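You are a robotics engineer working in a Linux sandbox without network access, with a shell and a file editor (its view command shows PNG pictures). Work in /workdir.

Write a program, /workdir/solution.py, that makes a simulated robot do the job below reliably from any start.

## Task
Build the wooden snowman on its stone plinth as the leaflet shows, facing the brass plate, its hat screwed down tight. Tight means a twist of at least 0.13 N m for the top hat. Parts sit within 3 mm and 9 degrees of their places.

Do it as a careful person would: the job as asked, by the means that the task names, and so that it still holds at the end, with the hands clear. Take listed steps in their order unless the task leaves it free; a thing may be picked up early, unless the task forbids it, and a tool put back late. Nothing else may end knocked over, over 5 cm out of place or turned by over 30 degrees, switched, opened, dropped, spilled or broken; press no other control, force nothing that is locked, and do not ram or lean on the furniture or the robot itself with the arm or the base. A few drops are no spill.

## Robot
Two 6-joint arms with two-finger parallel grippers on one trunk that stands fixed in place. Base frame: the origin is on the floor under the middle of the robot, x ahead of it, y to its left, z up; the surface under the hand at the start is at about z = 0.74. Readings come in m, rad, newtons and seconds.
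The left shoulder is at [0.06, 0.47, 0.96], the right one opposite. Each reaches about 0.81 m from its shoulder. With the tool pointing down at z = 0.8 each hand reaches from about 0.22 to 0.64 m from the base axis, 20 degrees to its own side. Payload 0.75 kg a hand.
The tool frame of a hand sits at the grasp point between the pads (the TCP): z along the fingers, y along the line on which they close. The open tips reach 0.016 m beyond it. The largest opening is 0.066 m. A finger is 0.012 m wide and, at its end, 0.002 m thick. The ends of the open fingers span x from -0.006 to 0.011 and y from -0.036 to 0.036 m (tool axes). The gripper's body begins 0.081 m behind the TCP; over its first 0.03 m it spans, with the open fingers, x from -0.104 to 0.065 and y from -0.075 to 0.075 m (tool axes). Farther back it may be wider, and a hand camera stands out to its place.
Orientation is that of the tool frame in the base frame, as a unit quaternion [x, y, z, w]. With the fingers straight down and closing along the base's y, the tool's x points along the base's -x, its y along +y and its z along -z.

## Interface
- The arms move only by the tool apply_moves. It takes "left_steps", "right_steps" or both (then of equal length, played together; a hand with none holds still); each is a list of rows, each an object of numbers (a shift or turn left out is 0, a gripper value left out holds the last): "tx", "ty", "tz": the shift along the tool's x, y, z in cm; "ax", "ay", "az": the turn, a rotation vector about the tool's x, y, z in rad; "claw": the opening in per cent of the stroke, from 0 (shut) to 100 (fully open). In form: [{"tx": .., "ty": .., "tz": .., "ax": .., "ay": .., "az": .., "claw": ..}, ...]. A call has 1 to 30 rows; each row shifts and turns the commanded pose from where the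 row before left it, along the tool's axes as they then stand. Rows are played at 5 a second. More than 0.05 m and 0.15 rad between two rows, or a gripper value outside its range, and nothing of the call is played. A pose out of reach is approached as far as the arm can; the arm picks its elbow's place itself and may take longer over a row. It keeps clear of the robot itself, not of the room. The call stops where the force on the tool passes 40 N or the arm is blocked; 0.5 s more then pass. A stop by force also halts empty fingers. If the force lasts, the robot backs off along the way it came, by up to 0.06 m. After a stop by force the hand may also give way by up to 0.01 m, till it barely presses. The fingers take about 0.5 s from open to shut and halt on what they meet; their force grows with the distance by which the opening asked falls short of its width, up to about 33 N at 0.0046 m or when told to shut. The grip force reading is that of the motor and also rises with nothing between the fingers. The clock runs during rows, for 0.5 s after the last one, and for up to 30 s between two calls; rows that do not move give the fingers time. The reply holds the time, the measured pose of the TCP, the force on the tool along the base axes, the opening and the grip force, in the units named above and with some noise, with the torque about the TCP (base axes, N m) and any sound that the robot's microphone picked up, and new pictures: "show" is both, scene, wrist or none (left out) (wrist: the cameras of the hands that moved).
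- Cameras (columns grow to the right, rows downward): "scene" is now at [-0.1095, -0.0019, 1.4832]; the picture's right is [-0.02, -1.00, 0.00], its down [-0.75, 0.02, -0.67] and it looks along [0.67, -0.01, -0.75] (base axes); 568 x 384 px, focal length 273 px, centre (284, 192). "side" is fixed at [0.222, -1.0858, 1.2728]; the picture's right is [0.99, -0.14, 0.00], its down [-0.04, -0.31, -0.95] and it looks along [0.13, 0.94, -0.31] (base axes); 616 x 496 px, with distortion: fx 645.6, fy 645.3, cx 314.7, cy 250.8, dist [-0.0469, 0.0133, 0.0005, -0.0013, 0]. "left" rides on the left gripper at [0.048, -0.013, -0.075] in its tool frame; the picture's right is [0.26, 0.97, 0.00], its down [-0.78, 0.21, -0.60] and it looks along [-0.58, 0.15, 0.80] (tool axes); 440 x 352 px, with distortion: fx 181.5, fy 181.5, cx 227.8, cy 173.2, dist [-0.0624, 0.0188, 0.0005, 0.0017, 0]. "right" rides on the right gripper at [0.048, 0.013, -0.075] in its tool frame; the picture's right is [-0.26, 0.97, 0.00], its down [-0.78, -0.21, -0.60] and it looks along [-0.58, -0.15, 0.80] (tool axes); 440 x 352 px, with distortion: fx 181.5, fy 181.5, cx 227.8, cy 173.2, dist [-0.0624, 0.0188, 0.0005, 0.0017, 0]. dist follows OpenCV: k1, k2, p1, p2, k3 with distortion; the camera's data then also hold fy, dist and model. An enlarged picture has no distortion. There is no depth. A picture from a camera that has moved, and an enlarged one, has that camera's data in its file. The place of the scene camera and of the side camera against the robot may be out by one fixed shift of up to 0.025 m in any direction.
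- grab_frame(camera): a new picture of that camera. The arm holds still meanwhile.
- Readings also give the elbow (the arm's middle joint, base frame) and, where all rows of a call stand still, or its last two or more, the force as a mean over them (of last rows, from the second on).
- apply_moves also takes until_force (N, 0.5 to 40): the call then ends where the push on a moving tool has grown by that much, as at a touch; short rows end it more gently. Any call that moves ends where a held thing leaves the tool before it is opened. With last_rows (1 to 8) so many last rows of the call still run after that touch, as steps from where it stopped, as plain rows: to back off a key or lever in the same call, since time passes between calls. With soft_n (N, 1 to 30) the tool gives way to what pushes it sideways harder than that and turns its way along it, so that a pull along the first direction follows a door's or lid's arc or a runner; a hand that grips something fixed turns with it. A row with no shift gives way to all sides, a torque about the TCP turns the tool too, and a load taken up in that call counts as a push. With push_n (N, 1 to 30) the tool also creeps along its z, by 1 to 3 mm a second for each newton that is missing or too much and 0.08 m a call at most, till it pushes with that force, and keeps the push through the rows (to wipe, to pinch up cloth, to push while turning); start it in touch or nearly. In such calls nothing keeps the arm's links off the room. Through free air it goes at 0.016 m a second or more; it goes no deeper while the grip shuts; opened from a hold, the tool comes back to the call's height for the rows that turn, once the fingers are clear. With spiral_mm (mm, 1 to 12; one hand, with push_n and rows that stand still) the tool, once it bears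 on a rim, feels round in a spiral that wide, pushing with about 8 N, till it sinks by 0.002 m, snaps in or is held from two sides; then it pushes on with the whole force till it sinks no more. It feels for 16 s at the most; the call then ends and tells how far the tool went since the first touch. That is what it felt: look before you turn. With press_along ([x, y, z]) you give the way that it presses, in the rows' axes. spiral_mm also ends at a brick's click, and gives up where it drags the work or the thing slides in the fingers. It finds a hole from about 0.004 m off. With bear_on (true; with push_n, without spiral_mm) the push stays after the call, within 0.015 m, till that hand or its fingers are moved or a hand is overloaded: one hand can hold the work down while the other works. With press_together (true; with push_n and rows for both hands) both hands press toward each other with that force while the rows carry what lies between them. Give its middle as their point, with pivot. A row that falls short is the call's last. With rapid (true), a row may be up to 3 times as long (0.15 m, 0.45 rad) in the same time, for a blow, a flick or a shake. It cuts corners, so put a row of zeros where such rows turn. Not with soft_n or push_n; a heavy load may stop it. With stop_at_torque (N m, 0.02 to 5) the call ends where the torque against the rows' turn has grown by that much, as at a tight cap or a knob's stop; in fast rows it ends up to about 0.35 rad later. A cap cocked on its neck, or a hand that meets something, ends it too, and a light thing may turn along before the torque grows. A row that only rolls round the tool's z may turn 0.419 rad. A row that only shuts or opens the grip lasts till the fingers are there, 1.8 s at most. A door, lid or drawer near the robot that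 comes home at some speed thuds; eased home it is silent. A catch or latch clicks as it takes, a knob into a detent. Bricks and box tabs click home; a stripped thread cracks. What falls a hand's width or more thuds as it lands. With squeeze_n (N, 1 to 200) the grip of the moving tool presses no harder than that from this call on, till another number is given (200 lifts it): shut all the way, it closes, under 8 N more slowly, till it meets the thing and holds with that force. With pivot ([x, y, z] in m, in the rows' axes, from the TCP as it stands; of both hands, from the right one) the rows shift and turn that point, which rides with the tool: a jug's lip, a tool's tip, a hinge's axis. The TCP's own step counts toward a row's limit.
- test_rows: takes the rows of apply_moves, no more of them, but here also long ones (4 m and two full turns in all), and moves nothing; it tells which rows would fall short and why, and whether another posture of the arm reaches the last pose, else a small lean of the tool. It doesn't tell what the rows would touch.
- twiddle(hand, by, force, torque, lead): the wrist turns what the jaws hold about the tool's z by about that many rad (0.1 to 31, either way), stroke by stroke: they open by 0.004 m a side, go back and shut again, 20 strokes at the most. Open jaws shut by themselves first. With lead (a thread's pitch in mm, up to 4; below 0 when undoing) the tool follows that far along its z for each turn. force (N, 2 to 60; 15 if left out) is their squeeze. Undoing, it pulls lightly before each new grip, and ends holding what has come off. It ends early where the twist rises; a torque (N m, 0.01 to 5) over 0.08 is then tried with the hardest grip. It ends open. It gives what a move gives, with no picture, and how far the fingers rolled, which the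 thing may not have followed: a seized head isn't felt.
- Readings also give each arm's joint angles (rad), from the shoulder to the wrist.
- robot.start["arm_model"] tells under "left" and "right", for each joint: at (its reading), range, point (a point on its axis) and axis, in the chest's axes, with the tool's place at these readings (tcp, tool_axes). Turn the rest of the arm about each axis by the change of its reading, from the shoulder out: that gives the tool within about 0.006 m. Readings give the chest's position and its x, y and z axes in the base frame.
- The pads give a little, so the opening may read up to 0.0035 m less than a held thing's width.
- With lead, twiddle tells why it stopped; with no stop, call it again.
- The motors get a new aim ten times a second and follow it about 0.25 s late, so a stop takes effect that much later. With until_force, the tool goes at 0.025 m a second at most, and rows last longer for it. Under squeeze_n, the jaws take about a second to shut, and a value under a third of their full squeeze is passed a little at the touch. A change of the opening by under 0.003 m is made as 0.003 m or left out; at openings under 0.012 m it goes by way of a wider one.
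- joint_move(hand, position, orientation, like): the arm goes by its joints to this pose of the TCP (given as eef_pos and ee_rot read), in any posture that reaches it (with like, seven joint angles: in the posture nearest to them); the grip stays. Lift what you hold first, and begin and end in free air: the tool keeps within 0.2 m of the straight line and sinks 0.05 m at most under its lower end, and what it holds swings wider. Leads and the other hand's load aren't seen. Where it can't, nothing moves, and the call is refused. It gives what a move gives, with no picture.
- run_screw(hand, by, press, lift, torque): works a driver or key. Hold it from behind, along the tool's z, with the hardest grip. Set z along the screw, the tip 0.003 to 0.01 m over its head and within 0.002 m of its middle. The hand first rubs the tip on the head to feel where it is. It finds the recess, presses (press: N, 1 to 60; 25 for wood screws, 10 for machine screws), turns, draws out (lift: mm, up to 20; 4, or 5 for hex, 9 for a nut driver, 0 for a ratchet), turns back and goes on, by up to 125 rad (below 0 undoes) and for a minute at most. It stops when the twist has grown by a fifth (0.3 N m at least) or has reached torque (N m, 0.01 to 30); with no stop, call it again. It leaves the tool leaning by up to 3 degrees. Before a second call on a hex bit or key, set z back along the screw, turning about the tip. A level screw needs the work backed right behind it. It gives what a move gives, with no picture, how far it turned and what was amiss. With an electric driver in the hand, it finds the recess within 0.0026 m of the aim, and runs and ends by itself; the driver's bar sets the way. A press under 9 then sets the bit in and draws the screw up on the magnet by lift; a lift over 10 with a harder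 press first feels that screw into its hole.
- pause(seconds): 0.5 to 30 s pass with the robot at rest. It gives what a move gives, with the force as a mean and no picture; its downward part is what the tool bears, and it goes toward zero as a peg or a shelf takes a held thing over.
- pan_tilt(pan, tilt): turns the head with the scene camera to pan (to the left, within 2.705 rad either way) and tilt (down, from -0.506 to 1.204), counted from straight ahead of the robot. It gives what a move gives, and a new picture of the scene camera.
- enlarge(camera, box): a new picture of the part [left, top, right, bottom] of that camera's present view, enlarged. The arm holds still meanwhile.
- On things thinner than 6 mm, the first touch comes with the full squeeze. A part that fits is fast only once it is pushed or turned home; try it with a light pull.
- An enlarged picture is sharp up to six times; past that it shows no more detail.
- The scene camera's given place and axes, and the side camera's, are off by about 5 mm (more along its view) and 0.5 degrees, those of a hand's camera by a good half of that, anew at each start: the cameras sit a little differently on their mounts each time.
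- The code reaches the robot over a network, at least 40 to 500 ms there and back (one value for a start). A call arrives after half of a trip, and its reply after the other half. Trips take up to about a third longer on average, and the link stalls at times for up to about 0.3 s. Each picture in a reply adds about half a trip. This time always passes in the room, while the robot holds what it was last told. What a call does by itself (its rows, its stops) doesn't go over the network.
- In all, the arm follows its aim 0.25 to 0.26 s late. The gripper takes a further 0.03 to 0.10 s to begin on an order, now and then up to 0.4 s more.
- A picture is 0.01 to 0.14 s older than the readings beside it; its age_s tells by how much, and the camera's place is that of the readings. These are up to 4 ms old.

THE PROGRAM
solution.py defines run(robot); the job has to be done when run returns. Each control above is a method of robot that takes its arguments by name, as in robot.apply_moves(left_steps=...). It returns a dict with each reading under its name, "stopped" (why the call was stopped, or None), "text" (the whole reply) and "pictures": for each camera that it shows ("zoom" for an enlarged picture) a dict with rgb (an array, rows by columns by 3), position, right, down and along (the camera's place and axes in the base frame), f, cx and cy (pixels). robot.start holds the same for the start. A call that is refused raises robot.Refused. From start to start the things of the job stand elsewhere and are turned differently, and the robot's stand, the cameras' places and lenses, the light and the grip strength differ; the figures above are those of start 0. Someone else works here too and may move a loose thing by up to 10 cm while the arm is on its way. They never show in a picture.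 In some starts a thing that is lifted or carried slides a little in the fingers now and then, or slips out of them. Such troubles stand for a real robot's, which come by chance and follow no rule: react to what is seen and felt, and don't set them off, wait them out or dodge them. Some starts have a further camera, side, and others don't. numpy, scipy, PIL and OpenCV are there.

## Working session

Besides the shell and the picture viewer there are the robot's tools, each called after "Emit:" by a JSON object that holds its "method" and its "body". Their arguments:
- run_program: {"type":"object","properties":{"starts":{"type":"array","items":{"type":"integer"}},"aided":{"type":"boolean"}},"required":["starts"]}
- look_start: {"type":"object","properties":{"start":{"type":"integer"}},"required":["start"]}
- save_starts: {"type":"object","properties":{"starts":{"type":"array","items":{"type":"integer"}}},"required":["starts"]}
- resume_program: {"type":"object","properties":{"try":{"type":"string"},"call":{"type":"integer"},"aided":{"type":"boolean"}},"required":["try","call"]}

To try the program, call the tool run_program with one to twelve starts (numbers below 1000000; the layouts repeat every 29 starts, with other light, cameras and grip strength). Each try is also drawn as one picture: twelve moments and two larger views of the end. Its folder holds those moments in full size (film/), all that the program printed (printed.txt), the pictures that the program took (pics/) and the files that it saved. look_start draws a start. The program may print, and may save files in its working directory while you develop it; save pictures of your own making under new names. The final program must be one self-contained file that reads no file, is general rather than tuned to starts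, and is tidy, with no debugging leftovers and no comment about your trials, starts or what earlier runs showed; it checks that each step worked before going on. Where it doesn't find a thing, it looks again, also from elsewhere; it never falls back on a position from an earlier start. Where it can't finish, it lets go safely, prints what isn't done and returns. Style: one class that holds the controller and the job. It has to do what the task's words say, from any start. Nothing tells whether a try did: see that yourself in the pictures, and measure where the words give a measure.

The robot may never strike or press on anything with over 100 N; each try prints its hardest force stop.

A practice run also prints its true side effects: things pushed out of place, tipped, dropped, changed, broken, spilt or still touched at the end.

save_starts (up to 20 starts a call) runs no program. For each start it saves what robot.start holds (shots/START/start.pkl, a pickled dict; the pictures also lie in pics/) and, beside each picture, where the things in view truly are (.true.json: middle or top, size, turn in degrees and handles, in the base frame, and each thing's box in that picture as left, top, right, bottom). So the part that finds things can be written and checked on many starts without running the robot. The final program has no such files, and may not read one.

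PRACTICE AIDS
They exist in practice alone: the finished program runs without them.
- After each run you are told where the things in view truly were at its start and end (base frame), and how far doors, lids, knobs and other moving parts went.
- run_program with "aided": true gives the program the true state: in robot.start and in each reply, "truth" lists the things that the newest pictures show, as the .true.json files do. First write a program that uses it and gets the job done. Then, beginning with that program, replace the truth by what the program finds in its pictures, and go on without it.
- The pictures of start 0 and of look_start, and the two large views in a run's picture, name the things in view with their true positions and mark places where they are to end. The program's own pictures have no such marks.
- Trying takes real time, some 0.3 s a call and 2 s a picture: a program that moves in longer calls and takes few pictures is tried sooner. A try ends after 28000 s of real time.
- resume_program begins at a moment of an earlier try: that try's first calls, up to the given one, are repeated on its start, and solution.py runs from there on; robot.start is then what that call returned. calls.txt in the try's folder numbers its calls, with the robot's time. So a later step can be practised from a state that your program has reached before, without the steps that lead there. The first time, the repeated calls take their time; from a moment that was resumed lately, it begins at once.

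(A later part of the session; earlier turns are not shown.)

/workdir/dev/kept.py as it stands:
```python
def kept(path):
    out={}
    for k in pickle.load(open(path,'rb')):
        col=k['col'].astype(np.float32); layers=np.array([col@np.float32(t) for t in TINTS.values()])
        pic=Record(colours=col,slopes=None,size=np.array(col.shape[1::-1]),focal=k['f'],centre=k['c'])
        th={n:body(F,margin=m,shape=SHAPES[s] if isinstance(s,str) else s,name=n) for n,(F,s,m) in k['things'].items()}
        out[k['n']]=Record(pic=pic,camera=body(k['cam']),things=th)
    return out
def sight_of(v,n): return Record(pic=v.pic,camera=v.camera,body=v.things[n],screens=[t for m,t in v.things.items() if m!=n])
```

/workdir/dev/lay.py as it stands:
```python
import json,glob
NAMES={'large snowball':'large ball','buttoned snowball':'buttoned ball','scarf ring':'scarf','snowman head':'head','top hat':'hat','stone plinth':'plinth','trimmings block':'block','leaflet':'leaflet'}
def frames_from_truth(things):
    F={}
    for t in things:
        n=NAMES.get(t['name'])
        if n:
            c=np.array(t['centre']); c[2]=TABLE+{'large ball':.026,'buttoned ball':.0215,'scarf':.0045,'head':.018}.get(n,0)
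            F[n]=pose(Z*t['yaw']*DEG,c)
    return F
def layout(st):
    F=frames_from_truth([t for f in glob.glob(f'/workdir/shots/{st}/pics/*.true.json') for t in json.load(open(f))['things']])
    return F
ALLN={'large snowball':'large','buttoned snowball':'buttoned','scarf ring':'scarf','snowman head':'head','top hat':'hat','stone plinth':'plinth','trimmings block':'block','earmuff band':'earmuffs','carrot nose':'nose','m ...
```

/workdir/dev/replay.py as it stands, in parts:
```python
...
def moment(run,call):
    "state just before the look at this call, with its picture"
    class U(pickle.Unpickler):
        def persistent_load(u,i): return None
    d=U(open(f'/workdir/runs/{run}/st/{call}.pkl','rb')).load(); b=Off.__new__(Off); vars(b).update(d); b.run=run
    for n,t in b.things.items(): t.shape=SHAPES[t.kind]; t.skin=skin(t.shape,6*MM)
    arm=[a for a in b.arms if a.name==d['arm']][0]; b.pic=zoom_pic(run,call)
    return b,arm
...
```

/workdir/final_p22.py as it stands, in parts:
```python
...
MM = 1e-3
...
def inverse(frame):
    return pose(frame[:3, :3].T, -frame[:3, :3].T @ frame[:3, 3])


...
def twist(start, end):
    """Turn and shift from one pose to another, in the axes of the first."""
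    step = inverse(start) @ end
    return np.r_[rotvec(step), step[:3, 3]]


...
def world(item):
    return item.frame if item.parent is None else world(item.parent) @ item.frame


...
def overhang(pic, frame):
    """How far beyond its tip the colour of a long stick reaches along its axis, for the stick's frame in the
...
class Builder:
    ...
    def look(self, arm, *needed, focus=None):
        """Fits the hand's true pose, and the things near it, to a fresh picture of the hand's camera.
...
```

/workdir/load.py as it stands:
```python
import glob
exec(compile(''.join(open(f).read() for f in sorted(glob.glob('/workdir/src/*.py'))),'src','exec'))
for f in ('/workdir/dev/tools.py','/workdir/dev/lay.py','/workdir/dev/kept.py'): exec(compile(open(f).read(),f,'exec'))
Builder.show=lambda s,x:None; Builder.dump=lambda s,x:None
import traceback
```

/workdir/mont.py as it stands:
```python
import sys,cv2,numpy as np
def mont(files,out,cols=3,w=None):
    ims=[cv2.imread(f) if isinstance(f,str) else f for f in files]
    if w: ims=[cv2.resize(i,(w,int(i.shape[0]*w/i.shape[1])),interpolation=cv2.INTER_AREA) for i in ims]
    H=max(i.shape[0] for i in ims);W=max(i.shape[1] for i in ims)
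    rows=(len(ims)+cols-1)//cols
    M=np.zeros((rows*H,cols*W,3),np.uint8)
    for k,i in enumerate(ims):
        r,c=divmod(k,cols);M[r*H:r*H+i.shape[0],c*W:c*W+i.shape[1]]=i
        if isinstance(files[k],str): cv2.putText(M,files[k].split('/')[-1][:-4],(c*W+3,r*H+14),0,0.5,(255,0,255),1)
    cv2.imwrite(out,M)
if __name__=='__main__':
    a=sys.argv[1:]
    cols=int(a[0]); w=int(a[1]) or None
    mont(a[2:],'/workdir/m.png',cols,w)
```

```bash
cd /workdir; awk '/===== right arm/{p=1} p' runs/049_start69/log.txt | grep -v -e "joints off" -e '^$' | cut -c1-175 | head -75
```

```text
===== right arm c 412 t 0
  [174 c416] block:136/0.96 plinth:158/0.97 largeb:32/0.88 button:51/0.86 scarf:28/0.61 head:12/1.00 leftar:52/0.79 righta:13/1.00 earmuf:50/0.78 tree:29/0.93 [ 0.02 -0.01  0.
inspect right arm [-0.01 -0.05 -0.05  0.27  0.03 -0.01] 2.8510703705925566
PLAN right arm 5.4248829458728 right 30.000000000000004 0.014
  [175 c420] block:234/0.93 plinth:56/0.95 righta:54/0.83 earmuf:47/0.55 hat:61/0.95 tree:29/0.97 [-0.01  0.09  0.04  0.72  0.51 -0.73]
approach [ 0.2  -0.17  0.35 -0.75 -0.85 -1.31]
  [176 c422] block:237/0.92 plinth:46/1.00 righta:58/0.67 earmuf:37/0.54 hat:64/0.98 tree:30/0.97 [-0.27  0.12 -0.04  0.35  0.74  0.6 ]
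  [177 c424] block:240/0.93 plinth:40/0.95 righta:75/0.76 earmuf:38/0.53 hat:65/0.98 tree:38/0.97 [-0.03  0.1   0.04 -0.03 -0.17 -0.12]
take off 1 [ 0.19 -0.09  0.62] [-0.16 -0.7   0.15]
width 0.0137 0.014
      refind right arm 46.1 51.9 [-1.05  0.83 -0.08  0.19 -0.96] False
  [178 c427] block:215/0.89 righta:109/0.82 earmuf:29/0.45 [-0.01  0.06 -0.04  0.1  -0.01 -0.16]
draw 0.004 [-2.81 -0.77  0.91 -0.19  0.26  2.37] [-0.    0.    0.09 -0.26  0.   -0.  ]
      refind right arm 47.2 63.0 [ 0.7   0.17 -0.37  0.34  0.32] False
  [179 c429] block:221/0.94 plinth:10/0.70 righta:116/0.85 earmuf:28/0.50 tree:10/1.00 [-0.02 -0.04  0.01 -0.21  0.07 -0.3 ]
draw 0.007511016476689242 [ 0.07 -0.08 -1.72 -0.42  0.38  7.36] [-0.    0.    0.02 -0.04  0.08 -0.  ]
      refind right arm 26.7 32.5 [ 1.02 -0.41  0.62  1.51 -0.65] False
  [180 c432] block:105/0.90 righta:171/0.49 earmuf:61/0.64 tree:12/1.00 broom:31/0.94 [-0.01 -0.02  0.02 -0.15 -0.03  0.01]
in hand [-1.56 -1.36 -0.82  0.58  1.28 -1.  ] 0.013
PLACE 3 3 5.4016573959031895
      refind right arm 25.7 26.3 [ 0.36 -0.15  0.21  0.47  0.04] True
  [181 c434] block:225/0.94 plinth:127/0.92 largeb:42/0.93 button:44/0.98 leftar:12/0.92 righta:63/0.62 earmuf:41/0.63 [ 0.04 -0.02  0.03 -0.04 -0.14 -0.15]
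  [182 c436] block:217/0.90 plinth:269/0.92 largeb:29/0.97 leftar:13/1.00 righta:63/0.63 earmuf:15/0.67 hat:10/0.70 [-0.03  0.01 -0.01 -0.24  0.26  0.21]
      refind right arm 17.9 32.7 [ 1.51 -0.61  0.84  2.06 -0.81] False
  [183 c438] block:116/0.97 plinth:244/0.79 largeb:44/0.86 righta:106/0.67 earmuf:18/0.50 hat:26/0.77 [-0.04  0.01  0.03  0.1   0.04 -0.3 ]
steer 22.0 [ 1.75 -0.41  0.04  0.35  2.89 22.11] [0. 0.] -101.6
      refind right arm 46.4 46.4 [ 0.28 -0.08  0.15  0.4   0.05] False
  [184 c440] block:99/0.98 plinth:227/0.78 largeb:41/0.93 righta:112/0.70 hat:28/0.86 [-0.   -0.02  0.06  0.02 -0.02 -0.23]
steer 21.0 [-0.15  0.04  0.19 -0.91 -0.73 19.95] [0. 0.] -101.6
      refind right arm 44.9 44.9 [ 0.33 -0.09  0.16  0.46 -0.02] False
  [185 c442] block:103/0.98 plinth:227/0.79 largeb:42/0.93 righta:108/0.68 hat:27/0.85 [-0.01 -0.    0.    0.    0.05 -0.06]
steer 20.5 [-0.08  0.09 -0.16  0.18 -0.06 20.31] [0. 0.] -101.7
  [186 c444] block:94/0.99 plinth:225/0.81 largeb:44/0.95 righta:109/0.70 hat:27/1.00 [-0.02 -0.02 -0.02  0.03  0.1  -0.11]
steer 17.5 [ 0.11  0.1  -0.39  0.22  0.26 17.79] [0. 0.] -101.7
  [187 c446] block:91/0.98 plinth:224/0.75 largeb:43/0.93 righta:109/0.67 hat:30/0.97 [ 0.02  0.01 -0.02  0.21 -0.05  0.14]
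steer 15.0 [ 0.13 -0.08  0.01  0.13  0.56 17.15] [0. 0.] -101.7
  [188 c448] block:125/0.98 plinth:256/0.80 largeb:45/0.98 righta:107/0.70 earmuf:22/0.64 hat:23/0.96 [-0.01 -0.01  0.02  0.    0.11 -0.07]
MEND [0.34]
      refind right arm 43.1 44.9 [ 0.48 -0.16  0.16  0.51 -0.11] False
  [189 c450] block:102/0.97 plinth:235/0.86 largeb:46/1.00 righta:107/0.76 earmuf:14/0.64 hat:27/0.89 [-0.   -0.04  0.01 -0.4  -0.17 -0.07]
steer 22.0 [ 0.38 -0.17 -0.03  0.37  0.76 21.94] [0.21 0.27] -101.6
  [190 c452] block:96/0.99 plinth:228/0.81 largeb:41/0.95 righta:104/0.76 hat:29/0.86 [ 0.03  0.02 -0.01  0.34 -0.13  0.18]
steer 21.0 [ 0.02 -0.02 -0.08  0.21 -0.46 20.97] [0.21 0.27] -101.6
  [191 c454] block:91/0.99 plinth:227/0.77 largeb:41/0.95 righta:111/0.68 hat:31/0.97 [-0.02 -0.02  0.02 -0.18  0.06 -0.06]
steer 18.2 [ 0.21  0.32 -0.01 -1.23  0.55 19.74] [0.21 0.27] -101.6
  [192 c456] block:94/0.99 plinth:216/0.81 largeb:43/0.91 righta:108/0.71 hat:27/1.00 [ 0.    0.01 -0.    0.11 -0.    0.14]
steer 16.9 [-0.05 -0.05  0.19 -0.19 -0.06 16.95] [0.21 0.27] -101.6
  [193 c458] block:90/0.98 plinth:228/0.82 largeb:44/0.89 righta:110/0.69 hat:31/0.94 [-0.02 -0.02 -0.01 -0.07  0.21 -0.15]
steer 14.2 [ 0.06 -0.16  0.38  0.03  0.87 16.83] [0.21 0.27] -101.6
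  [194 c460] block:127/0.94 plinth:253/0.79 largeb:47/0.94 righta:108/0.73 earmuf:23/0.65 hat:29/0.90 [ 0.    0.   -0.01  0.12 -0.03 -0.04]
MEND [0.34 0.55]
      refind right arm 30.0 44.5 [-0.18  0.17 -0.34 -0.41 -0.7 ] False
  [195 c462] block:97/0.98 plinth:227/0.82 largeb:41/0.95 righta:112/0.71 hat:28/1.00 [-0.   -0.05  0.01 -0.5  -0.19 -0.17]
steer 22.0 [-0.37  0.34  0.08 -0.28 -1.31 19.89] [-0.39 -0.52] -101.7
  [196 c464] block:91/0.98 plinth:221/0.77 largeb:42/0.95 righta:112/0.66 hat:28/1.00 [ 0.    0.01 -0.05  0.32  0.11  0.14]
steer 21.0 [-0.16  0.17 -0.03  0.18 -0.72 20.08] [-0.39 -0.52] -101.7
  [197 c466] block:99/0.98 plinth:223/0.78 largeb:39/0.92 righta:109/0.70 hat:27/1.00 [ 0.   -0.01  0.01 -0.02  0.   -0.05]
steer 20.5 [-0.05  0.2  -0.   -1.45  0.51 20.05] [-0.39 -0.52] -101.6
  [198 c468] block:99/0.99 plinth:226/0.78 largeb:47/0.94 righta:114/0.61 hat:26/1.00 [0.   0.02 0.01 0.27 0.03 0.18]
steer 20.0 [ 0.22 -0.03 -0.01  0.45  0.55 20.02] [-0.39 -0.52] -101.6
  [199 c470] block:95/0.99 plinth:228/0.82 largeb:43/0.93 righta:105/0.69 hat:27/1.00 [ 0.01 -0.02  0.02 -0.28 -0.14 -0.13]
steer 20.0 [-0.06  0.12 -0.14 -0.63  0.06 21.46] [-0.39 -0.52] -101.6
  [200 c472] block:95/0.96 plinth:220/0.80 largeb:44/0.93 righta:110/0.67 hat:27/1.00 [ 0.01 -0.   -0.    0.01 -0.06 -0.02]
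steer 20.0 [ 0.03  0.05 -0.15  0.5  -0.68 19.16] [-0.39 -0.52] -101.6
  [201 c474] block:92/0.98 plinth:223/0.79 largeb:39/0.95 righta:115/0.66 hat:27/1.00 [-0.01  0.02 -0.01  0.37  0.17  0.18]
steer 16.4 [-0.19 -0.26  0.17  1.2  -1.04 17.53] [-0.39 -0.52] -101.7
  [202 c476] block:90/0.99 plinth:220/0.78 largeb:42/0.95 righta:115/0.64 hat:28/1.00 [ 0.02  0.01 -0.01  0.13 -0.13  0.06]
steer 14.7 [-0.15 -0.27  0.21  1.06 -0.5  17.56] [-0.39 -0.52] -101.6
  [203 c478] block:126/0.97 plinth:253/0.83 largeb:52/0.96 righta:107/0.69 earmuf:22/0.73 hat:29/1.00 [ 0.01 -0.01 -0.01 -0.02 -0.03  0.02]
MEND [0.34 0.55 0.04]
  [204 c480] block:109/0.98 plinth:236/0.80 largeb:43/0.95 righta:108/0.68 earmuf:18/0.56 hat:31/1.00 [-0.01 -0.06 -0.   -0.58 -0.06 -0.27]
steer 22.0 [-0.1  -0.13 -0.05  0.33 -0.33 21.  ] [0.86 1.16] -101.6
  [205 c482] block:99/0.99 plinth:229/0.82 largeb:45/0.93 righta:110/0.65 earmuf:13/0.54 hat:32/1.00 [-0.01  0.03 -0.02  0.44  0.19  0.31]
steer 21.0 [-0.16 -0.11 -0.07  0.43 -0.4  20.79] [0.86 1.16] -101.6
  [206 c484] block:99/1.00 plinth:222/0.79 largeb:42/0.95 righta:113/0.65 earmuf:13/0.62 hat:28/1.00 [-0.   -0.01  0.   -0.07 -0.01  0.01]
```

```bash
cd /workdir/runs/049_start69/ov; python3 /workdir/mont.py 2 800 180.jpg 182.jpg 187.jpg 193.jpg; cd /workdir; awk '/===== right arm/{p=1} p' runs/049_start69/log.txt | grep -e PLACE -e PLAN -e afresh -e "seek" -e "in hand" -e "^left" -e inspect | cut -c1-150; grep "MEND" runs/049_start69/log.txt | awk 'NR%12==9' | cut -c1-150
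```

```text
inspect right arm [-0.01 -0.05 -0.05  0.27  0.03 -0.01] 2.8510703705925566
PLAN right arm 5.4248829458728 right 30.000000000000004 0.014
in hand [-1.56 -1.36 -0.82  0.58  1.28 -1.  ] 0.013
PLACE 3 3 5.4016573959031895
Starting afresh: the right arm does not go in.
PLACE 3 3 5.401623807830903
Starting afresh: the right arm does not go in.
PLACE 3 3 5.401623807830903
Starting afresh: the right arm does not go in.
PLACE 3 2 5.401650870767849
Starting afresh: the right arm does not go in.
PLACE 3 2 5.4028336655275675
Starting afresh: the right arm is not where it was.
PLACE 3 2 5.440472206783772
Starting afresh: the right arm is not where it was.
PLACE 1 7 5.440712228166461
Starting afresh: the right arm is not where it was.
PLACE 1 5 5.663477174890036
Starting afresh: the right arm is not where it was.
MEND [0.34]
MEND [-0.07]
MEND [-0.11]
MEND [-0.12]
MEND [-0.05]
MEND [-0.63  0.2 ]
```

View /workdir/m.png

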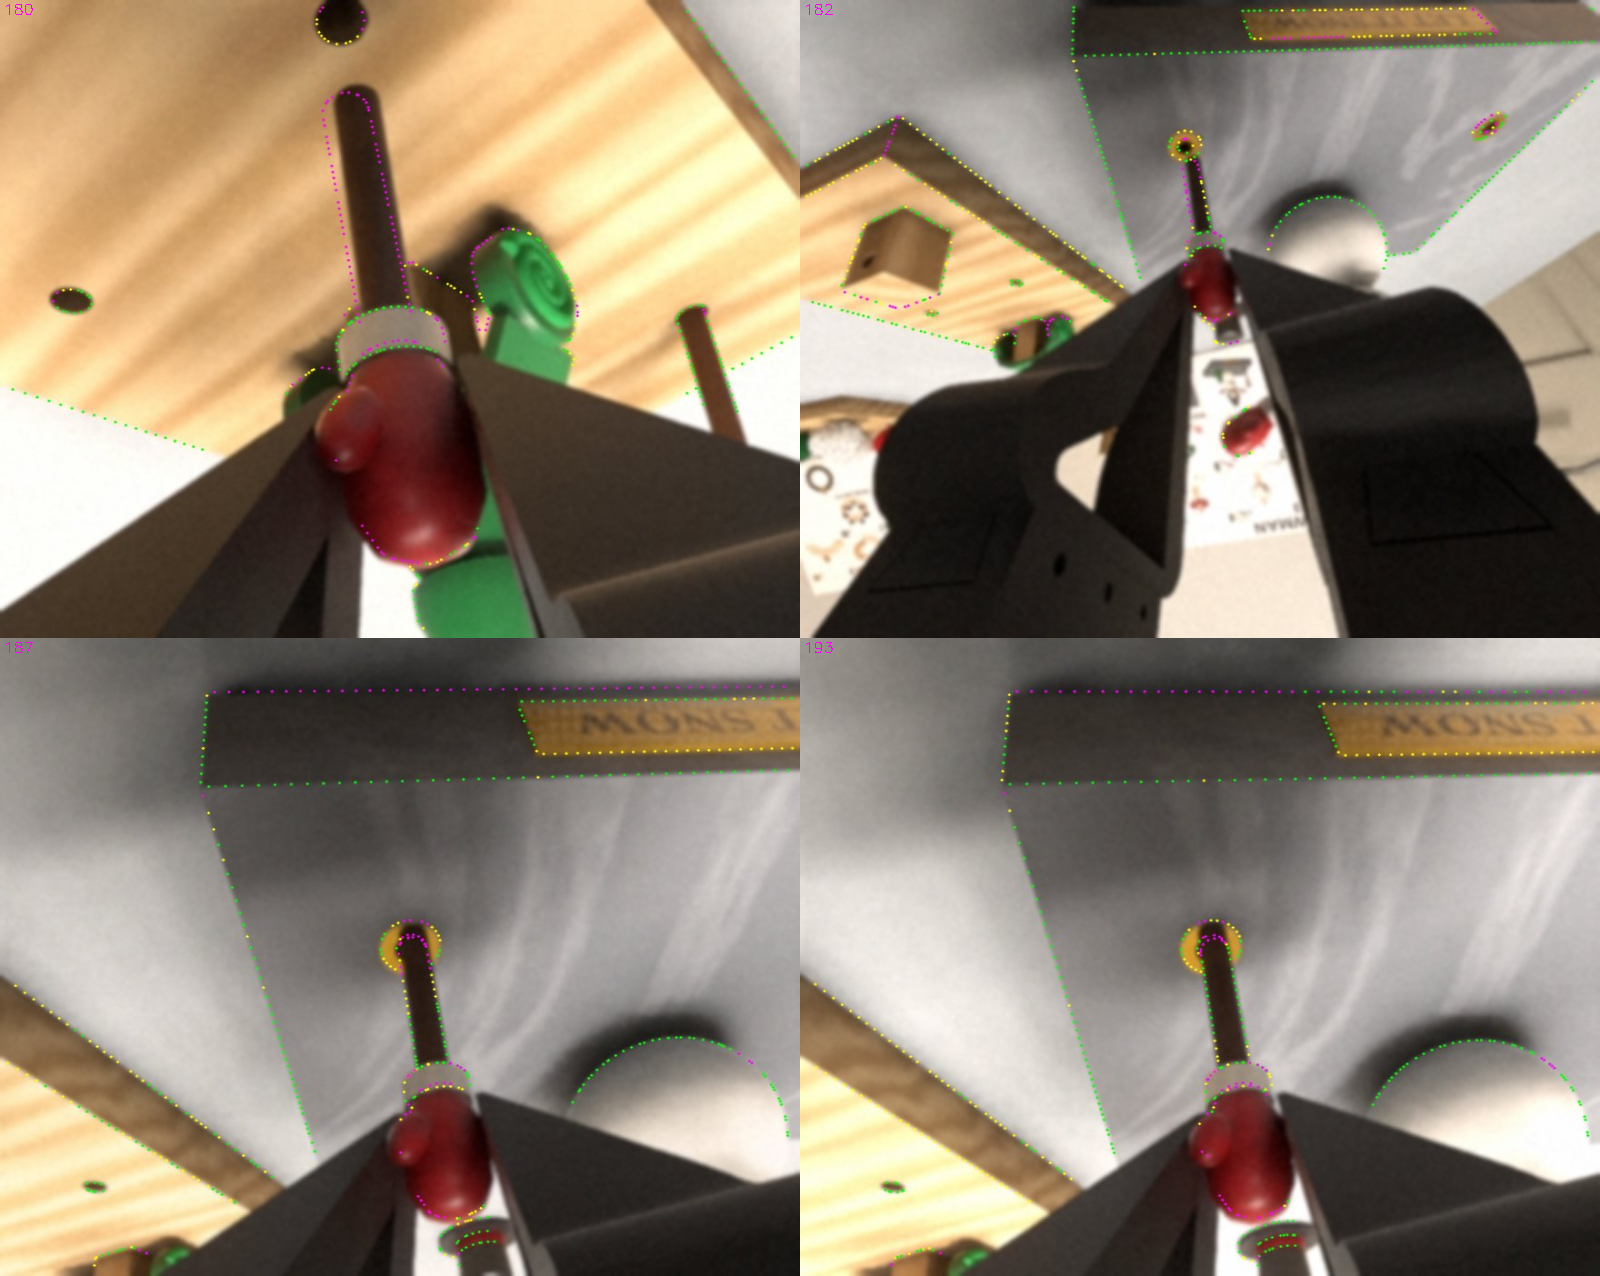

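```bash
cd /workdir; sed -n 1,330p src/d_fit.py
```

```text
# ---------------------------------------------------------------- laying shapes over pictures

def lens_picture(rgb, focal, centre, told):
    """An undistorted picture with its lens, and its tints' slopes for the edge search."""
    colours = cv2.GaussianBlur(np.asarray(rgb, np.float32), (0, 0), .8)
    layers = np.array([colours @ np.float32(tint) for tint in TINTS.values()])
    return Record(colours=colours, slopes=np.stack(np.gradient(layers, axis=(2, 1)), axis=-1),
                  size=np.array(colours.shape[1::-1]), focal=focal, centre=centre, told=told)


def picture(raw):
    axes = Rotation.from_matrix(np.array([raw['right'], raw['down'], raw['along']]).T).as_matrix()
    return lens_picture(raw['rgb'], raw['f'], np.array([raw['cx'], raw['cy']]) - .5, pose(axes, raw['position']))


def shrunk(pic, factor):
    small = cv2.resize(pic.colours, None, fx=1 / factor, fy=1 / factor, interpolation=cv2.INTER_AREA)
    return lens_picture(small, pic.focal / factor, (pic.centre + .5) / factor - .5, pic.told)


def blanked(pic, camera, solids):
    """A picture without the edges that lie on some solids."""
    mask = np.ones(pic.size[::-1], np.float32)
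    for item in solids:
        corners = carry(inverse(camera), item.facets.reshape(-1, 3))
        if corners[:, 2].min() > .02:
            cv2.fillConvexPoly(mask, cv2.convexHull(np.int32(pixels(pic, corners))), 0)
    return Record(**{**vars(pic), 'slopes': pic.slopes * cv2.erode(mask, np.ones((3, 3)))[..., None]})


def pixels(pic, points):
    """Where points given in the camera's axes lie in the picture."""
    return pic.centre + pic.focal * points[..., :2] / np.maximum(points[..., 2:], 1e-4)


def doubt(turn=0.0, slide=0.0):
    """The covariance of a pose from its deviations about and along its own axes, in degrees and mm."""
    return np.diag(np.r_[np.ones(3) * turn * DEG, np.ones(3) * slide * MM] ** 2)


def loosen(item, spread):
    """Lets the next fit move a body from where it is by about this spread."""
    sizes, axes = np.linalg.eigh(spread)
    keep = sizes > 1e-14
    item.spread, item.modes, item.amounts = spread, axes[:, keep] * np.sqrt(sizes[keep]), np.zeros(keep.sum())
    return item


def about(frame, spread):
    """A spread about a frame that is given in a body's axes, as a spread of the body's own pose."""
    turn = frame[:3, :3]
    lever = np.block([[turn, 0 * turn], [np.cross(frame[:3, 3], turn.T).T, turn]])
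    return lever @ spread @ lever.T


def body(frame, spread=doubt(), parent=None, margin=.4 * MM, **more):
    """A pose to be fitted; with a parent, it rides on that body. Edges within its margin don't count."""
    return loosen(Record(frame=frame.copy(), parent=parent, margin=margin, lost=False, amiss=False, trust=1, **more), spread)


def world(item):
    return item.frame if item.parent is None else world(item.parent) @ item.frame


def lineage(item):
    return [] if item is None else [item] + lineage(item.parent)


def crossed(points, rays, lengths, solids, margin):
    """Which of the rays from some points cross one of the solids, grown by the margin."""
    result = np.zeros(len(points), bool)
    for item in solids:
        offsets = item.middle - points
        near = np.flatnonzero((offsets ** 2).sum(1) - (offsets * rays).sum(1) ** 2 < (item.radius + margin) ** 2)
        if len(near):
            height = points[near] @ item.planes[:, :3].T + item.planes[:, 3] - margin
            rate = rays[near] @ item.planes[:, :3].T
            reach = -height / np.where(np.abs(rate) < 1e-9, 1e-9, rate)
            enter = np.where(rate < 0, reach, 0).max(1)
            leave = np.where(rate >= 0, reach, np.inf).min(1)
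            result[near] |= (leave > np.maximum(enter, 2 * MM)) & (enter < lengths[near])
    return result


def hidden(points, eye, solids, margin):
    """Which points have one of the solids between them and the eye."""
    return crossed(points, unit(eye - points), np.linalg.norm(eye - points, axis=1), solids, margin)


def outline(sight, spacing=4):
    """The visible edge samples of a sighted shape: points, pixels, outward normals and tints."""
    camera, frame = world(sight.camera), world(sight.body)
    edges, eye = sight.body.shape.edges, carry(inverse(frame), camera[:3, 3])
    rays = unit(eye - edges[:, :3])
    first, second = (edges[:, 3:6] * rays).sum(1), (edges[:, 6:9] * rays).sum(1)
    keep = np.choose(edges[:, 9].astype(int), [first * second < 0, np.minimum(first, second) > .15, first > .25])
    edges, first, second = edges[keep], first[keep, None], second[keep, None]
    relative = inverse(camera) @ frame
    normals = ((edges[:, 6:9] * first - edges[:, 3:6] * second) * np.sign(first)) @ relative[:3, :3].T
    points = carry(relative, edges[:, :3])
    places = pixels(sight.pic, points)
    inside = np.flatnonzero((points[:, 2] > .01) & (places > 3).all(1) & (places < sight.pic.size - 4).all(1))
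    cells = (places[inside] // spacing) @ (1, 1000) + edges[inside, 10] * 1e6
    keep = inside[np.unique(cells, return_index=True)[1]]
    own = sight.body.shape.solids
    keep = keep[~hidden(edges[keep, :3], eye, own, -.3 * MM)]
    for tint in {item.tint for item in own} & {'dark', 'red', 'green'}:
        rims = keep[(edges[keep, 9] == RIM) & (edges[keep, 10] == TINT_NAMES.index(tint))]
        alike = [item for item in own if item.tint == tint]
        keep = np.setdiff1d(keep, rims[crossed(edges[rims, :3], unit(edges[rims, :3] - eye), np.ones(len(rims)), alike, 0)])
    for other in sight.screens:
        to_other = inverse(world(other)) @ frame
        keep = keep[~hidden(carry(to_other, edges[keep, :3]), carry(to_other, eye), other.shape.solids, other.margin)]
    return Record(points=edges[keep, :3], places=places[keep], normals=unit(normals[keep, :2]),
                  tints=edges[keep, 10].astype(int))


def agreement(pic, line, places):
    """How well an outline lies on edges of its tints, for many trials of its pixel places (samples x 2 x trials)."""
    scores, weights = np.zeros(places.shape[2], np.float32), np.where(line.tints == 0, .5, 1)
    for tint in np.unique(line.tints):
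        rows = line.tints == tint
        slope = cv2.remap(pic.slopes[tint], places[rows, 0], places[rows, 1], cv2.INTER_LINEAR, borderMode=cv2.BORDER_REPLICATE)
        slope = -(slope @ np.float32(line.normals[rows, :, None]))[..., 0]
        slope = np.maximum(slope, 0) if tint else np.abs(slope)
        scores += weights[rows][0] * (slope / (slope + 6)).sum(0)
    return scores / weights.sum()


def nearest_edges(pic, line, reach):
    """For each sample, the offset along its normal to the likeliest edge, and that edge's weight."""
    steps = np.arange(-reach - 2, reach + 3)
    along = line.normals[:, ::-1] * (1, -1)
    profile = 0
    for aside in (-1.3, 0, 1.3):
        places = np.float32((line.places + aside * along)[:, None] + steps[:, None] * line.normals[:, None])
        profile = profile + cv2.remap(pic.colours, places, None, cv2.INTER_LINEAR, borderMode=cv2.BORDER_REPLICATE) / 3
    change, tints = (profile[:, :-2] - profile[:, 2:]) / 2, np.array(list(TINTS.values()))[line.tints]
    slope = np.where(line.tints[:, None] == 0, np.sqrt((change ** 2).mean(-1)), (change * tints[:, None]).sum(-1))
    before, here, after = slope[:, :-2], slope[:, 1:-1], slope[:, 2:]
    weight = np.where((here > before) & (here >= after) & (here > 1.5), here / (np.abs(here) + 5), 0)
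    best = (weight * np.exp(-(steps[2:-2] / (reach + 1)) ** 2)).argmax(1)
    before, here, after, weight = (a[np.arange(len(best)), best] for a in (before, here, after, weight))
    return steps[2:-2][best] + .5 * (after - before) / np.maximum(2 * here - before - after, 1e-6), weight


def blur(sight, line):
    """By how many pixels the samples may miss their edges, as the shapes are not exact."""
    depth = carry(inverse(world(sight.camera)) @ world(sight.body), line.points)[:, 2]
    return np.hypot(1, sight.pic.focal * .15 * MM / depth)


def pixel_rates(sight, line, bodies):
    """How the samples move in the picture with each mode of the bodies: samples x 2 x modes."""
    camera = world(sight.camera)
    points = carry(world(sight.body), line.points)
    seen = carry(inverse(camera), points)
    lens = (camera[:3, :2].T - (seen[:, :2] / seen[:, 2:])[..., None] * camera[:3, 2]) * sight.pic.focal / seen[:, 2:, None]
    columns = []
    for item in bodies:
        sign = sum(item is b for b in lineage(sight.body)) - sum(item is b for b in lineage(sight.camera))
        frame = world(item)
        turns, slides = (frame[:3, :3] @ item.modes[:3]).T, (frame[:3, :3] @ item.modes[3:]).T
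        columns.append(sign * (np.cross(turns, (points - frame[:3, 3])[:, None]) + slides))
    return lens @ np.concatenate(columns, axis=1).transpose(0, 2, 1)


def nudge(bodies, amounts):
    for item in bodies:
        own, amounts = np.split(amounts, [len(item.amounts)])
        item.amounts = item.amounts + own
        item.frame = moved(item.frame, item.modes @ own)


def guesses(sights, bodies, trials, count=1):
    """Tries a grid of the deviations that move the outlines in one picture most, and gives the best few."""
    lines = [outline(sight) for sight in sights]
    total = sum(len(line.points) for line in lines)
    if total < 12:
        return []
    every = 1 + total // 200
    rates = np.vstack([pixel_rates(sight, line, bodies) for sight, line in zip(sights, lines)])[::every]
    line = Record(**{name: np.concatenate([getattr(one, name) for one in lines])[::every] for name in vars(lines[0])})
    _, sizes, modes = np.linalg.svd(rates.reshape(-1, rates.shape[2]) / np.sqrt(len(rates)), full_matrices=False)
    sizes, modes, pitch = 2.7 * sizes[:3], modes[:3], 1.5
    while np.prod(2 * (sizes // pitch) + 1) > trials:
        pitch *= 1.1
    steps = np.stack(np.meshgrid(*[np.arange(-(size // pitch), size // pitch + 1) for size in sizes]), -1).reshape(-1, len(sizes))
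    grid = (steps * pitch * 2.7 / np.maximum(sizes, 1e-9)) @ modes
    pic = sights[0].pic
    if pitch > 2.2:
        soft = [cv2.GaussianBlur(layer, (0, 0), pitch / 2.5) * np.sqrt(pitch / 2) for layer in pic.slopes]
        pic = Record(slopes=np.array(soft), size=pic.size)
    score = agreement(pic, line, np.float32(line.places[:, :, None]) + np.float32(rates) @ np.float32(grid.T))
    score, best = score - .004 * (grid ** 2).sum(1), []
    while len(best) < count and score.max() > -1:
        best.append(grid[score.argmax()])
        score[np.abs(steps - steps[score.argmax()]).max(1) < 3] = -1
    return best


def search(sights, bodies, trials=6000):
    for amounts in guesses(sights, bodies, trials):
        nudge(bodies, amounts)


def refine(sights, bodies, reaches=(6, 4, 2, 2)):
    """Fits the bodies to the edges of all sights; notes each sight's support and each body's spread.

    Each outline may also be a little too wide or too narrow as a whole; most so where a strong colour bleeds."""
    count = sum(len(item.amounts) for item in bodies)
    for reach in reaches:
        rates, offsets, weights = [np.zeros((0, count + len(sights)))], [[]], [[]]
        for sight, own in zip(sights, np.eye(len(sights))):
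            line = outline(sight)
            sight.count, sight.support = len(line.points), 0.0
            if sight.count:
                offset, weight = nearest_edges(sight.pic, line, reach)
                noise, bleeds = blur(sight, line), np.isin(np.take(TINT_NAMES, line.tints), ('red', 'green'))
                sight.support = np.mean((weight > .3) & (offset > -1.2 * noise) & (offset < 1.2 * noise + bleeds))
                across = (line.normals[:, None] @ pixel_rates(sight, line, bodies))[:, 0] / noise[:, None]
                rates.append(np.hstack([across, np.outer(.25 + .4 * bleeds, own)]))
                offsets.append(offset / noise)
                weights.append(weight * sight.body.trust)
        rates, offsets, weights = np.vstack(rates), np.concatenate(offsets), np.concatenate(weights)
        amounts = np.concatenate([item.amounts for item in bodies] + [np.zeros(len(sights))])
        step = np.zeros(len(amounts))
        for scale in np.geomspace(reach, max(.5, reach / 5), 5):
            trust = weights / (1 + ((offsets - rates @ step) / scale) ** 2) ** 2
            information = rates.T @ (rates * trust[:, None]) + np.eye(len(amounts))
            step = np.linalg.solve(information, rates.T @ (trust * offsets) - amounts)
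        nudge(bodies, step)
    spread, start = np.linalg.inv(information), 0
    for item in bodies:
        end = start + len(item.amounts)
        item.spread, start = item.modes @ spread[start:end, start:end] @ item.modes.T, end


def merit(sight):
    """The samples of an outline that lie on an edge, less those that don't."""
    line = outline(sight, 2)
    if not len(line.points):
        return 0.0
    offset, weight = nearest_edges(sight.pic, line, 2)
    return (weight / (1 + (offset / blur(sight, line)) ** 2) - .25).sum()


def refind(sight, sights, fingers):
    """Seeks a body anew as far as it can sway, and takes a new pose if that fits it and its riders clearly better.
    As a slide along its axis shifts few of its edges, those slides are all tried, too."""
    item = sight.body
    group = [other for other in sights if any(link is item for link in lineage(other.body))]
    lead = 2 + .03 * sight.count + 10 * (item.kind in ('plinth', 'block', 'large'))
    best = (sum(map(merit, group)) + lead, dict(vars(item)))
    start, wide, bare = item.frame, item.spread + item.sway, Record(**{**vars(sight), 'screens': fingers})
    notes = [round(best[0], 1)]  #D
    loosen(item, wide)
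    for frame in [moved(start, item.modes @ amounts) for amounts in guesses([bare], [item], 15000, 3)] + [None]:
        item.frame = slid(sight, best[1]['frame'], 3.5 * np.sqrt(wide[5, 5])) if frame is None else frame
        loosen(item, wide)
        item.amounts = np.linalg.lstsq(item.modes, twist(start, item.frame), rcond=None)[0]
        refine([bare], [item], (4, 2))
        refine([sight], [item], (2,))
        best = max(best, (sum(map(merit, group)), dict(vars(item), anchor=item.frame)), key=lambda option: option[0])
        notes.append((round(sum(map(merit, group)), 1), twist(start, item.frame)[[0, 1, 3, 4, 5]] / [DEG, DEG, MM, MM, MM], frame is None))  #D
    print('      refind', item.name, *notes)  #D
    vars(item).update(best[1])


def fittest(sight, frames, bonus=0.0):
    merits = []
    for sight.body.frame in frames:
        merits.append(merit(sight))
    return frames[np.argmax(np.add(merits, bonus))]


def slid(sight, frame, reach):
    return fittest(sight, [frame @ shift(Z * step) for step in np.linspace(-reach, reach, 1 + int(2 * reach / MM))])


def turn_to_fit(sight, period, trust=0.0):
    """Gives a body the best of its turns about its axis; those a period apart look alike.
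    Its present turn counts as so many good samples."""
    turns = np.arange(-period / 2, period / 2, 5 * DEG)
    sight.body.frame = fittest(sight, [sight.body.frame @ pose(Z * turn) for turn in turns],
                               trust * np.exp(-(turns / (15 * DEG)) ** 2))
    refine([sight], [loosen(sight.body, doubt(3 * Z, .3 * (X + Y)))], (3, 2))


def overhang(pic, frame):
    """How far beyond its tip the colour of a long stick reaches along its axis, for the stick's frame in the
    camera's axes; None if its end isn't plain to see."""
    heights = np.arange(20, -24, -.1) * MM
    places = pixels(pic, carry(frame, Z * heights[:, None]))
    colours = cv2.remap(pic.colours, np.float32(places[None]), None, cv2.INTER_LINEAR, borderMode=cv2.BORDER_REPLICATE)[0]
    shades = np.sqrt(colours + 5)
    change = np.linalg.norm(shades - np.median(shades[:60], axis=0), axis=1)
    first = np.argmax(change > 2.2)
    if first < 60 or not ((places[first] > 2) & (places[first] < pic.size - 3)).all():
        return None
    middle = np.argmax(change > change[first:first + 12].max() / 2)
    slope = unit(frame[:3, 3]) @ -frame[:3, 2]
    return -heights[middle] - (2.2 * slope / np.sqrt(1 - slope ** 2)) * MM


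def scan(pic, camera, item, rests, spots, count):
    """The likeliest poses of a body that rests in one of some ways at one of many spots."""
    to_camera, sight = inverse(world(camera)), Record(pic=pic, camera=camera, body=item, screens=[])
    scores, cells = np.zeros((len(rests), len(spots))), (spots[:, :2] // .2) @ (1, 100)
    for cell in np.unique(cells):
        inside = np.flatnonzero(cells == cell)
        middle = spots[inside].mean(0)
        offsets = np.float32((spots[inside] - middle) @ to_camera[:3, :3].T)
        for row, rest in enumerate(rests):
            item.frame = shift(middle) @ rest
            line = outline(sight, 2)
            if len(line.points) > 8:
                line = Record(**{name: values[::1 + len(values) // 70] for name, values in vars(line).items()})
                points = np.float32(carry(to_camera @ item.frame, line.points))
                scores[row, inside] = agreement(pic, line, np.float32(pixels(pic, points[:, None] + offsets)).swapaxes(1, 2))
    frames = []
    while len(frames) < count and scores.max() > 0:
        row, spot = np.unravel_index(scores.argmax(), scores.shape)
        frames.append(shift(spots[spot]) @ rests[row])
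        alike = np.linalg.norm(rests[:, :3, :3] - rests[row, :3, :3], axis=(1, 2)) < .8
        scores[np.ix_(alike, np.linalg.norm(spots - spots[spot], axis=1) < 15 * MM)] = 0
    return frames
```

```bash
cd /workdir; sed -n 1,85p src/c_parts.py; sed -n 144,170p src/c_parts.py
```

```text
# ---------------------------------------------------------------- the kit
# The plinth's frame has its front, with the brass plate, toward -y. A peg's frame lies at its tip.

TABLE = .74
POST, SOCKET = np.array([0, 14, 0]), np.array([68, -34, 30])
ARM_RISE, NOSE_RISE = 30, 10
DROOP, PLAY, ROLL = 3 * DEG, 2.4 * DEG, 2 * DEG
STUD, PITCH, THREAD = 15.5 * MM, 1 * MM, 4.5 * 2 * np.pi


def mirrored(corners):
    return [(-x, z) for x, z in corners[::-1]] + corners


SHAPES = {
    'plinth': shape(
        polyhedron(cuboid((-100, 100), (-65, 65), (0, 30)), 'any', 'any', 2.5),
        polyhedron(np.array(cuboid((-5, 5), (-5, 5), (30, 171)) + cuboid((-3, 3), (-3, 3), (174,))) + POST, 'any'),
        placed(turned([(2.5, 174), (2.5, 188.5)]), at(POST)),
        *[spot(SOCKET * (side, 1, 1), Z, radius, tint)
          for side in (-1, 1) for radius, tint in ((3, 'dark'), (6.3, 'any'))],
        patch([(-45, -65.5, 6), (45, -65.5, 6), (45, -65.5, 24), (-45, -65.5, 24)], -Y, 'wood', 2)),
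    'block': shape(
        polyhedron(cuboid((-65, 65), (-110, 110), (0, 24)), 'wood', 'any', 2.5),
        polyhedron(cuboid((-47, -23), (-92, -72), (24, 58)), 'any'),
        polyhedron(cuboid((-9, 9), (17, 35), (24, 56)), 'any'), placed(turned([(4.5, 56), (4.5, 61)]), at(26 * Y)),
        *[spot((x, y, 24), Z, 3.2, 'dark') for x in (-35, 35) for y in (-25, 80)]),
    'leaflet': shape(polyhedron([(x, y, z) for x in (-210, 210) for y, z in ((-96, 0), (-94, 0), (41, 264))], 'any', None, 4),
                     polyhedron([(x, y, z) for x in (-210, 210) for y, z in ((-93, 0), (96, 0), (43, 262))])),
    'large': shape(ball(29, 26), bore(26), bore(-26)),
    'buttoned': shape(
        ball(24.5, 21.5), bore(21.5), bore(-21.5),
        *[spot(24.3 * bearing(90 * side, ARM_RISE), bearing(90 * side, ARM_RISE), 3.2, 'dark') for side in (-1, 1)],
        *[bead(24.3 * bearing(0, rise), 3.5, 1.7) for rise in (-22, .5, 23)]),
    'head': shape(
        ball(21, 18), bore(18), bore(-18), spot(20.8 * bearing(0, NOSE_RISE), bearing(0, NOSE_RISE), 2.9, 'dark'),
        *[bead(20.9 * bearing(25.3 * side, 27.6), 2.5, 1.3) for side in (-1, 1)]),
    'scarf': shape(turned([(16.3, -4.5), (18.9, -2.5), (18.9, 2.5), (16.3, 4.5)], 'red'),
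                   bore(4.5, 'any'), bore(-4.5, 'any')),
    'hat': shape(turned([(25, 0), (25, 4)], 'dark'), turned([(14.6, 4), (14.95, 10.8)]),
                 turned([(14.95, 10.8), (16, 31.2), (14.9, 32.3)], 'dark'), ribbon(15, 4, 10.8, 'red')),
    'earmuffs': shape(
        arch(mirrored([(12.3, 4), (21, -.2), (25.9, -8)]), mirrored([(12.3, 0), (18.5, -3.2), (22.4, -9.8)]), 10, 'green'),
        *[placed(turned([(11, 21.9), (11, 27.4), (9, 29.5)], 'green'), at((0, 0, -18.1), 90 * side * Y)) for side in (1, -1)],
        bore(4, 'any')),
    'arm': shape(
        turned([(2.2, 0), (2.95, 1), (2.95, 37.2)], 'dark'), turned([(6, 37.2), (6, 42.4)], 'any'), ribbon(6, 37.2, 42.4, 'pale'),
        turned([(4.4, 40.4), (7.05, 47), (7.05, 57.1), (5, 61.75), (1, 64)], 'red'),
        placed(oval(3.05, 5.1, 'red'), at((0, -7.9, 51), 28 * X))),
    'nose': shape(
        turned([(2, 0), (2.7, 1), (2.7, 10)], 'any'),
        turned([(6.1, 10), (6.4, 12), (5.9, 24), (1.6, 42)], 'red')),
    'broom': shape(
        turned([(2.2, 0), (2.9, 1), (2.9, 84.2)], 'dark'), turned([(5.7, 84.2), (5.7, 87.3)], 'any'),
        turned([(6.45, 87.3), (6.45, 93.9)], 'red'), ribbon(6.45, 87.3, 93.9, 'red'),
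        turned([(6.25, 93.9), (10.8, 120.7)], 'any')),
    'tree': shape(
        turned([(2.2, 0), (3, 1), (3, 15)], 'dark'), turned([(6, 15), (6, 23.8)], 'dark'),
        turned([(17, 23.8), (20.8, 26.1), (20.8, 33.4), (12.6, 48.4)], 'green'),
        turned([(13.2, 48.4), (16.2, 50.2), (16.2, 57.3), (9.6, 73)], 'green'),
        turned([(9.3, 73), (11.6, 74.2), (11.6, 81), (.9, 99)], 'green')),
}


ROUND = 24
SPINS = np.array([pose(Z * step * 2 * np.pi / ROUND) for step in range(ROUND)])


def grips(height, width, leans, depth=8, best=15, cost=0.0, spins=range(ROUND), aside=0):
    """Ways to pinch a part's axis at a height, `depth` beyond the TCP, from each side of it.

    A lean tips the tool from along the axis (0) so that its camera looks at the part's lower end."""
    barred = np.where(np.isin(range(ROUND), spins), 0, np.inf)
    return [Record(tools=SPINS @ at((aside, 0, height), -lean * Y) @ at((3, 0, depth), 180 * Y), width=width * MM,
                   lean=lean, point=Z * height * MM, costs=barred + cost + ((lean - best) / 35) ** 2) for lean in leans]


def staggered(holds):
    """The steeply leaning grips among some, from the sides between the usual ones."""
    return [Record(**{**vars(hold), 'tools': pose(Z * turn * DEG) @ hold.tools})
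            for hold in holds if hold.lean >= 40 for turn in (5, 10)]




# ---------------------------------------------------------------- the hand

PINCH = np.array([3, 0, 8]) * MM
FINGER = [(16, -.8, 8.9, 0, 2), (-25, -15.1, 17.6, 3.8, 18.5), (-50, -25, 29, 6, 27), (-81, -25, 22, 6, 27)]


def finger_corners(levels):
    return [(x, y, z) for z, back, front, inner, outer in levels for x in (back, front) for y in (inner, outer)]


def both_fingers(piece, width):
    """A finger and its mirror image, so far apart."""
    return shape(*[placed(piece, np.diag([1, side, 1, 1]) @ shift(Y * width / 2)) for side in (1, -1)])


FINGER_TIP = polyhedron(finger_corners(FINGER[:2]), 'dark', spacing=.5)
FINGER_TIP.edges = FINGER_TIP.edges[FINGER_TIP.edges[:, 2] > -23 * MM]
WHOLE_FINGER = shape(*[polyhedron(finger_corners(FINGER[i:i + 2])) for i in range(3)])
PALM = shape(polyhedron(cuboid((-37, 37), (-75, 75), (-135, -81))),
             polyhedron(cuboid((-104, -37), (-35, 35), (-135, -81))),
             polyhedron(cuboid((37, 65), (-26, 26), (-111, -65))),
             polyhedron(cuboid((-40, 40), (-40, 40), (-240, -135))))
FINGER_SKIN, PALM_SKIN = skin(WHOLE_FINGER, 5 * MM), skin(PALM, 15 * MM)
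```

```bash
cd /workdir; cat > t52.py <<'E'
exec(open('load.py').read()); exec(open('dev/replay.py').read())
import builtins
def print(*a,**k): pass
class U(pickle.Unpickler):
    def persistent_load(u,i): return None
for run in sys.argv[2:]:
    out=[]
    for c in sorted(int(f[:-4]) for f in os.listdir(f'runs/{run}/st')):
        if c>int(os.environ.get('UPTO',9999)): break
        d=U(open(f'runs/{run}/st/{c}.pkl','rb')).load(); arm=[a for a in d['arms'] if a.name==d['arm']][0]
        if not arm.held or arm.held.kind!=sys.argv[1]: continue
        if arm.place:
            P=arm.place; h=twist((P.seat if P.base is None else world(P.base)@P.seat),world(arm.held))[5]-P.entry
            if h<8*MM: continue
        try: b,arm=moment(run,c)
        except Exception as e: continue
        focus=b.pic.focal>300
        try: b.look(arm)
        except Trouble: pass
        t=arm.held; o=overhang(b.pic,inverse(arm.camera.frame)@t.frame)
        out.append(f"{c}{'z' if focus else ''}{'p' if arm.place else ''}:{'None' if o is None else round(o/MM,1)}")
    builtins.print(run,*out,flush=True)
E
(UPTO=700 python3 t52.py arm 049_start69 049_start59 049_start60 049_start62 049_start63 049_start65 > o1.txt 2>&1 &  python3 t52.py arm 049_start66 049_start67 049_start70 049_start71 049_start72 049_start73 > o2.txt 2>&1; wait); cat o1.txt o2.txt
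```

```text
049_start69 384z:0.5 386:3.2 388:-1.0 432z:0.5 434:-1.5 436:-0.4 448p:3.5 460zp:6.4 478zp:6.3 490p:4.4 502p:6.4 514p:6.2 528zp:6.5 546p:5.6 560p:6.0 570p:6.8 580zp:7.0 594p:6.4 613:5.1 615:6.3 627p:6.9 637p:6.3 649p:6.5 661p:6.9 675p:6.6 685p:7.9 699p:7.2
049_start59 345z:0.5 348:-0.3 350:-1.2 400z:1.7 403:0.5 405:-0.4
049_start60 332z:0.1 334:0.1 336:-0.9 381z:0.1 384:-0.8 386:-0.6
049_start62 316z:0.4 318:-0.9 320:-0.8 367z:0.2 370:0.1 372:0.4
049_start63 263z:-0.0 265:0.2 267:-0.6 314z:0.0 317:-0.8 319:-0.7
049_start65 286z:0.0 288:-1.7 290:-0.8 338z:0.3 340:-0.8 342:-0.4 392z:0.0 395:-0.3 397:0.0 415p:-0.2
049_start66 294z:0.7 298:0.5 300:-0.8 348z:0.2 350:-0.7 352:-0.2 402z:0.2 405:-0.4 407:-0.0
049_start67 351z:0.2 353:2.2 355:-0.4 404z:0.3 407:-0.7 409:-0.5
049_start70 283z:0.2 286:-0.6 288:-0.6 332z:0.7 334:-0.3 336:-0.5
049_start71 274z:-0.0 277:-1.2 279:-1.1 303zp:0.3 357z:0.4 360:0.5 362:4.0 384:0.4 386:2.0
049_start72 279z:0.4 282:-0.4 284:-0.3 338z:0.6 352:-0.6 354:-0.6 394z:0.1 396:0.0 398:0.0
049_start73 475z:0.8 477:-0.6 479:-0.7 497zp:-0.2 544z:-0.0 547:-0.5 549:-0.5 565p:-0.4
```

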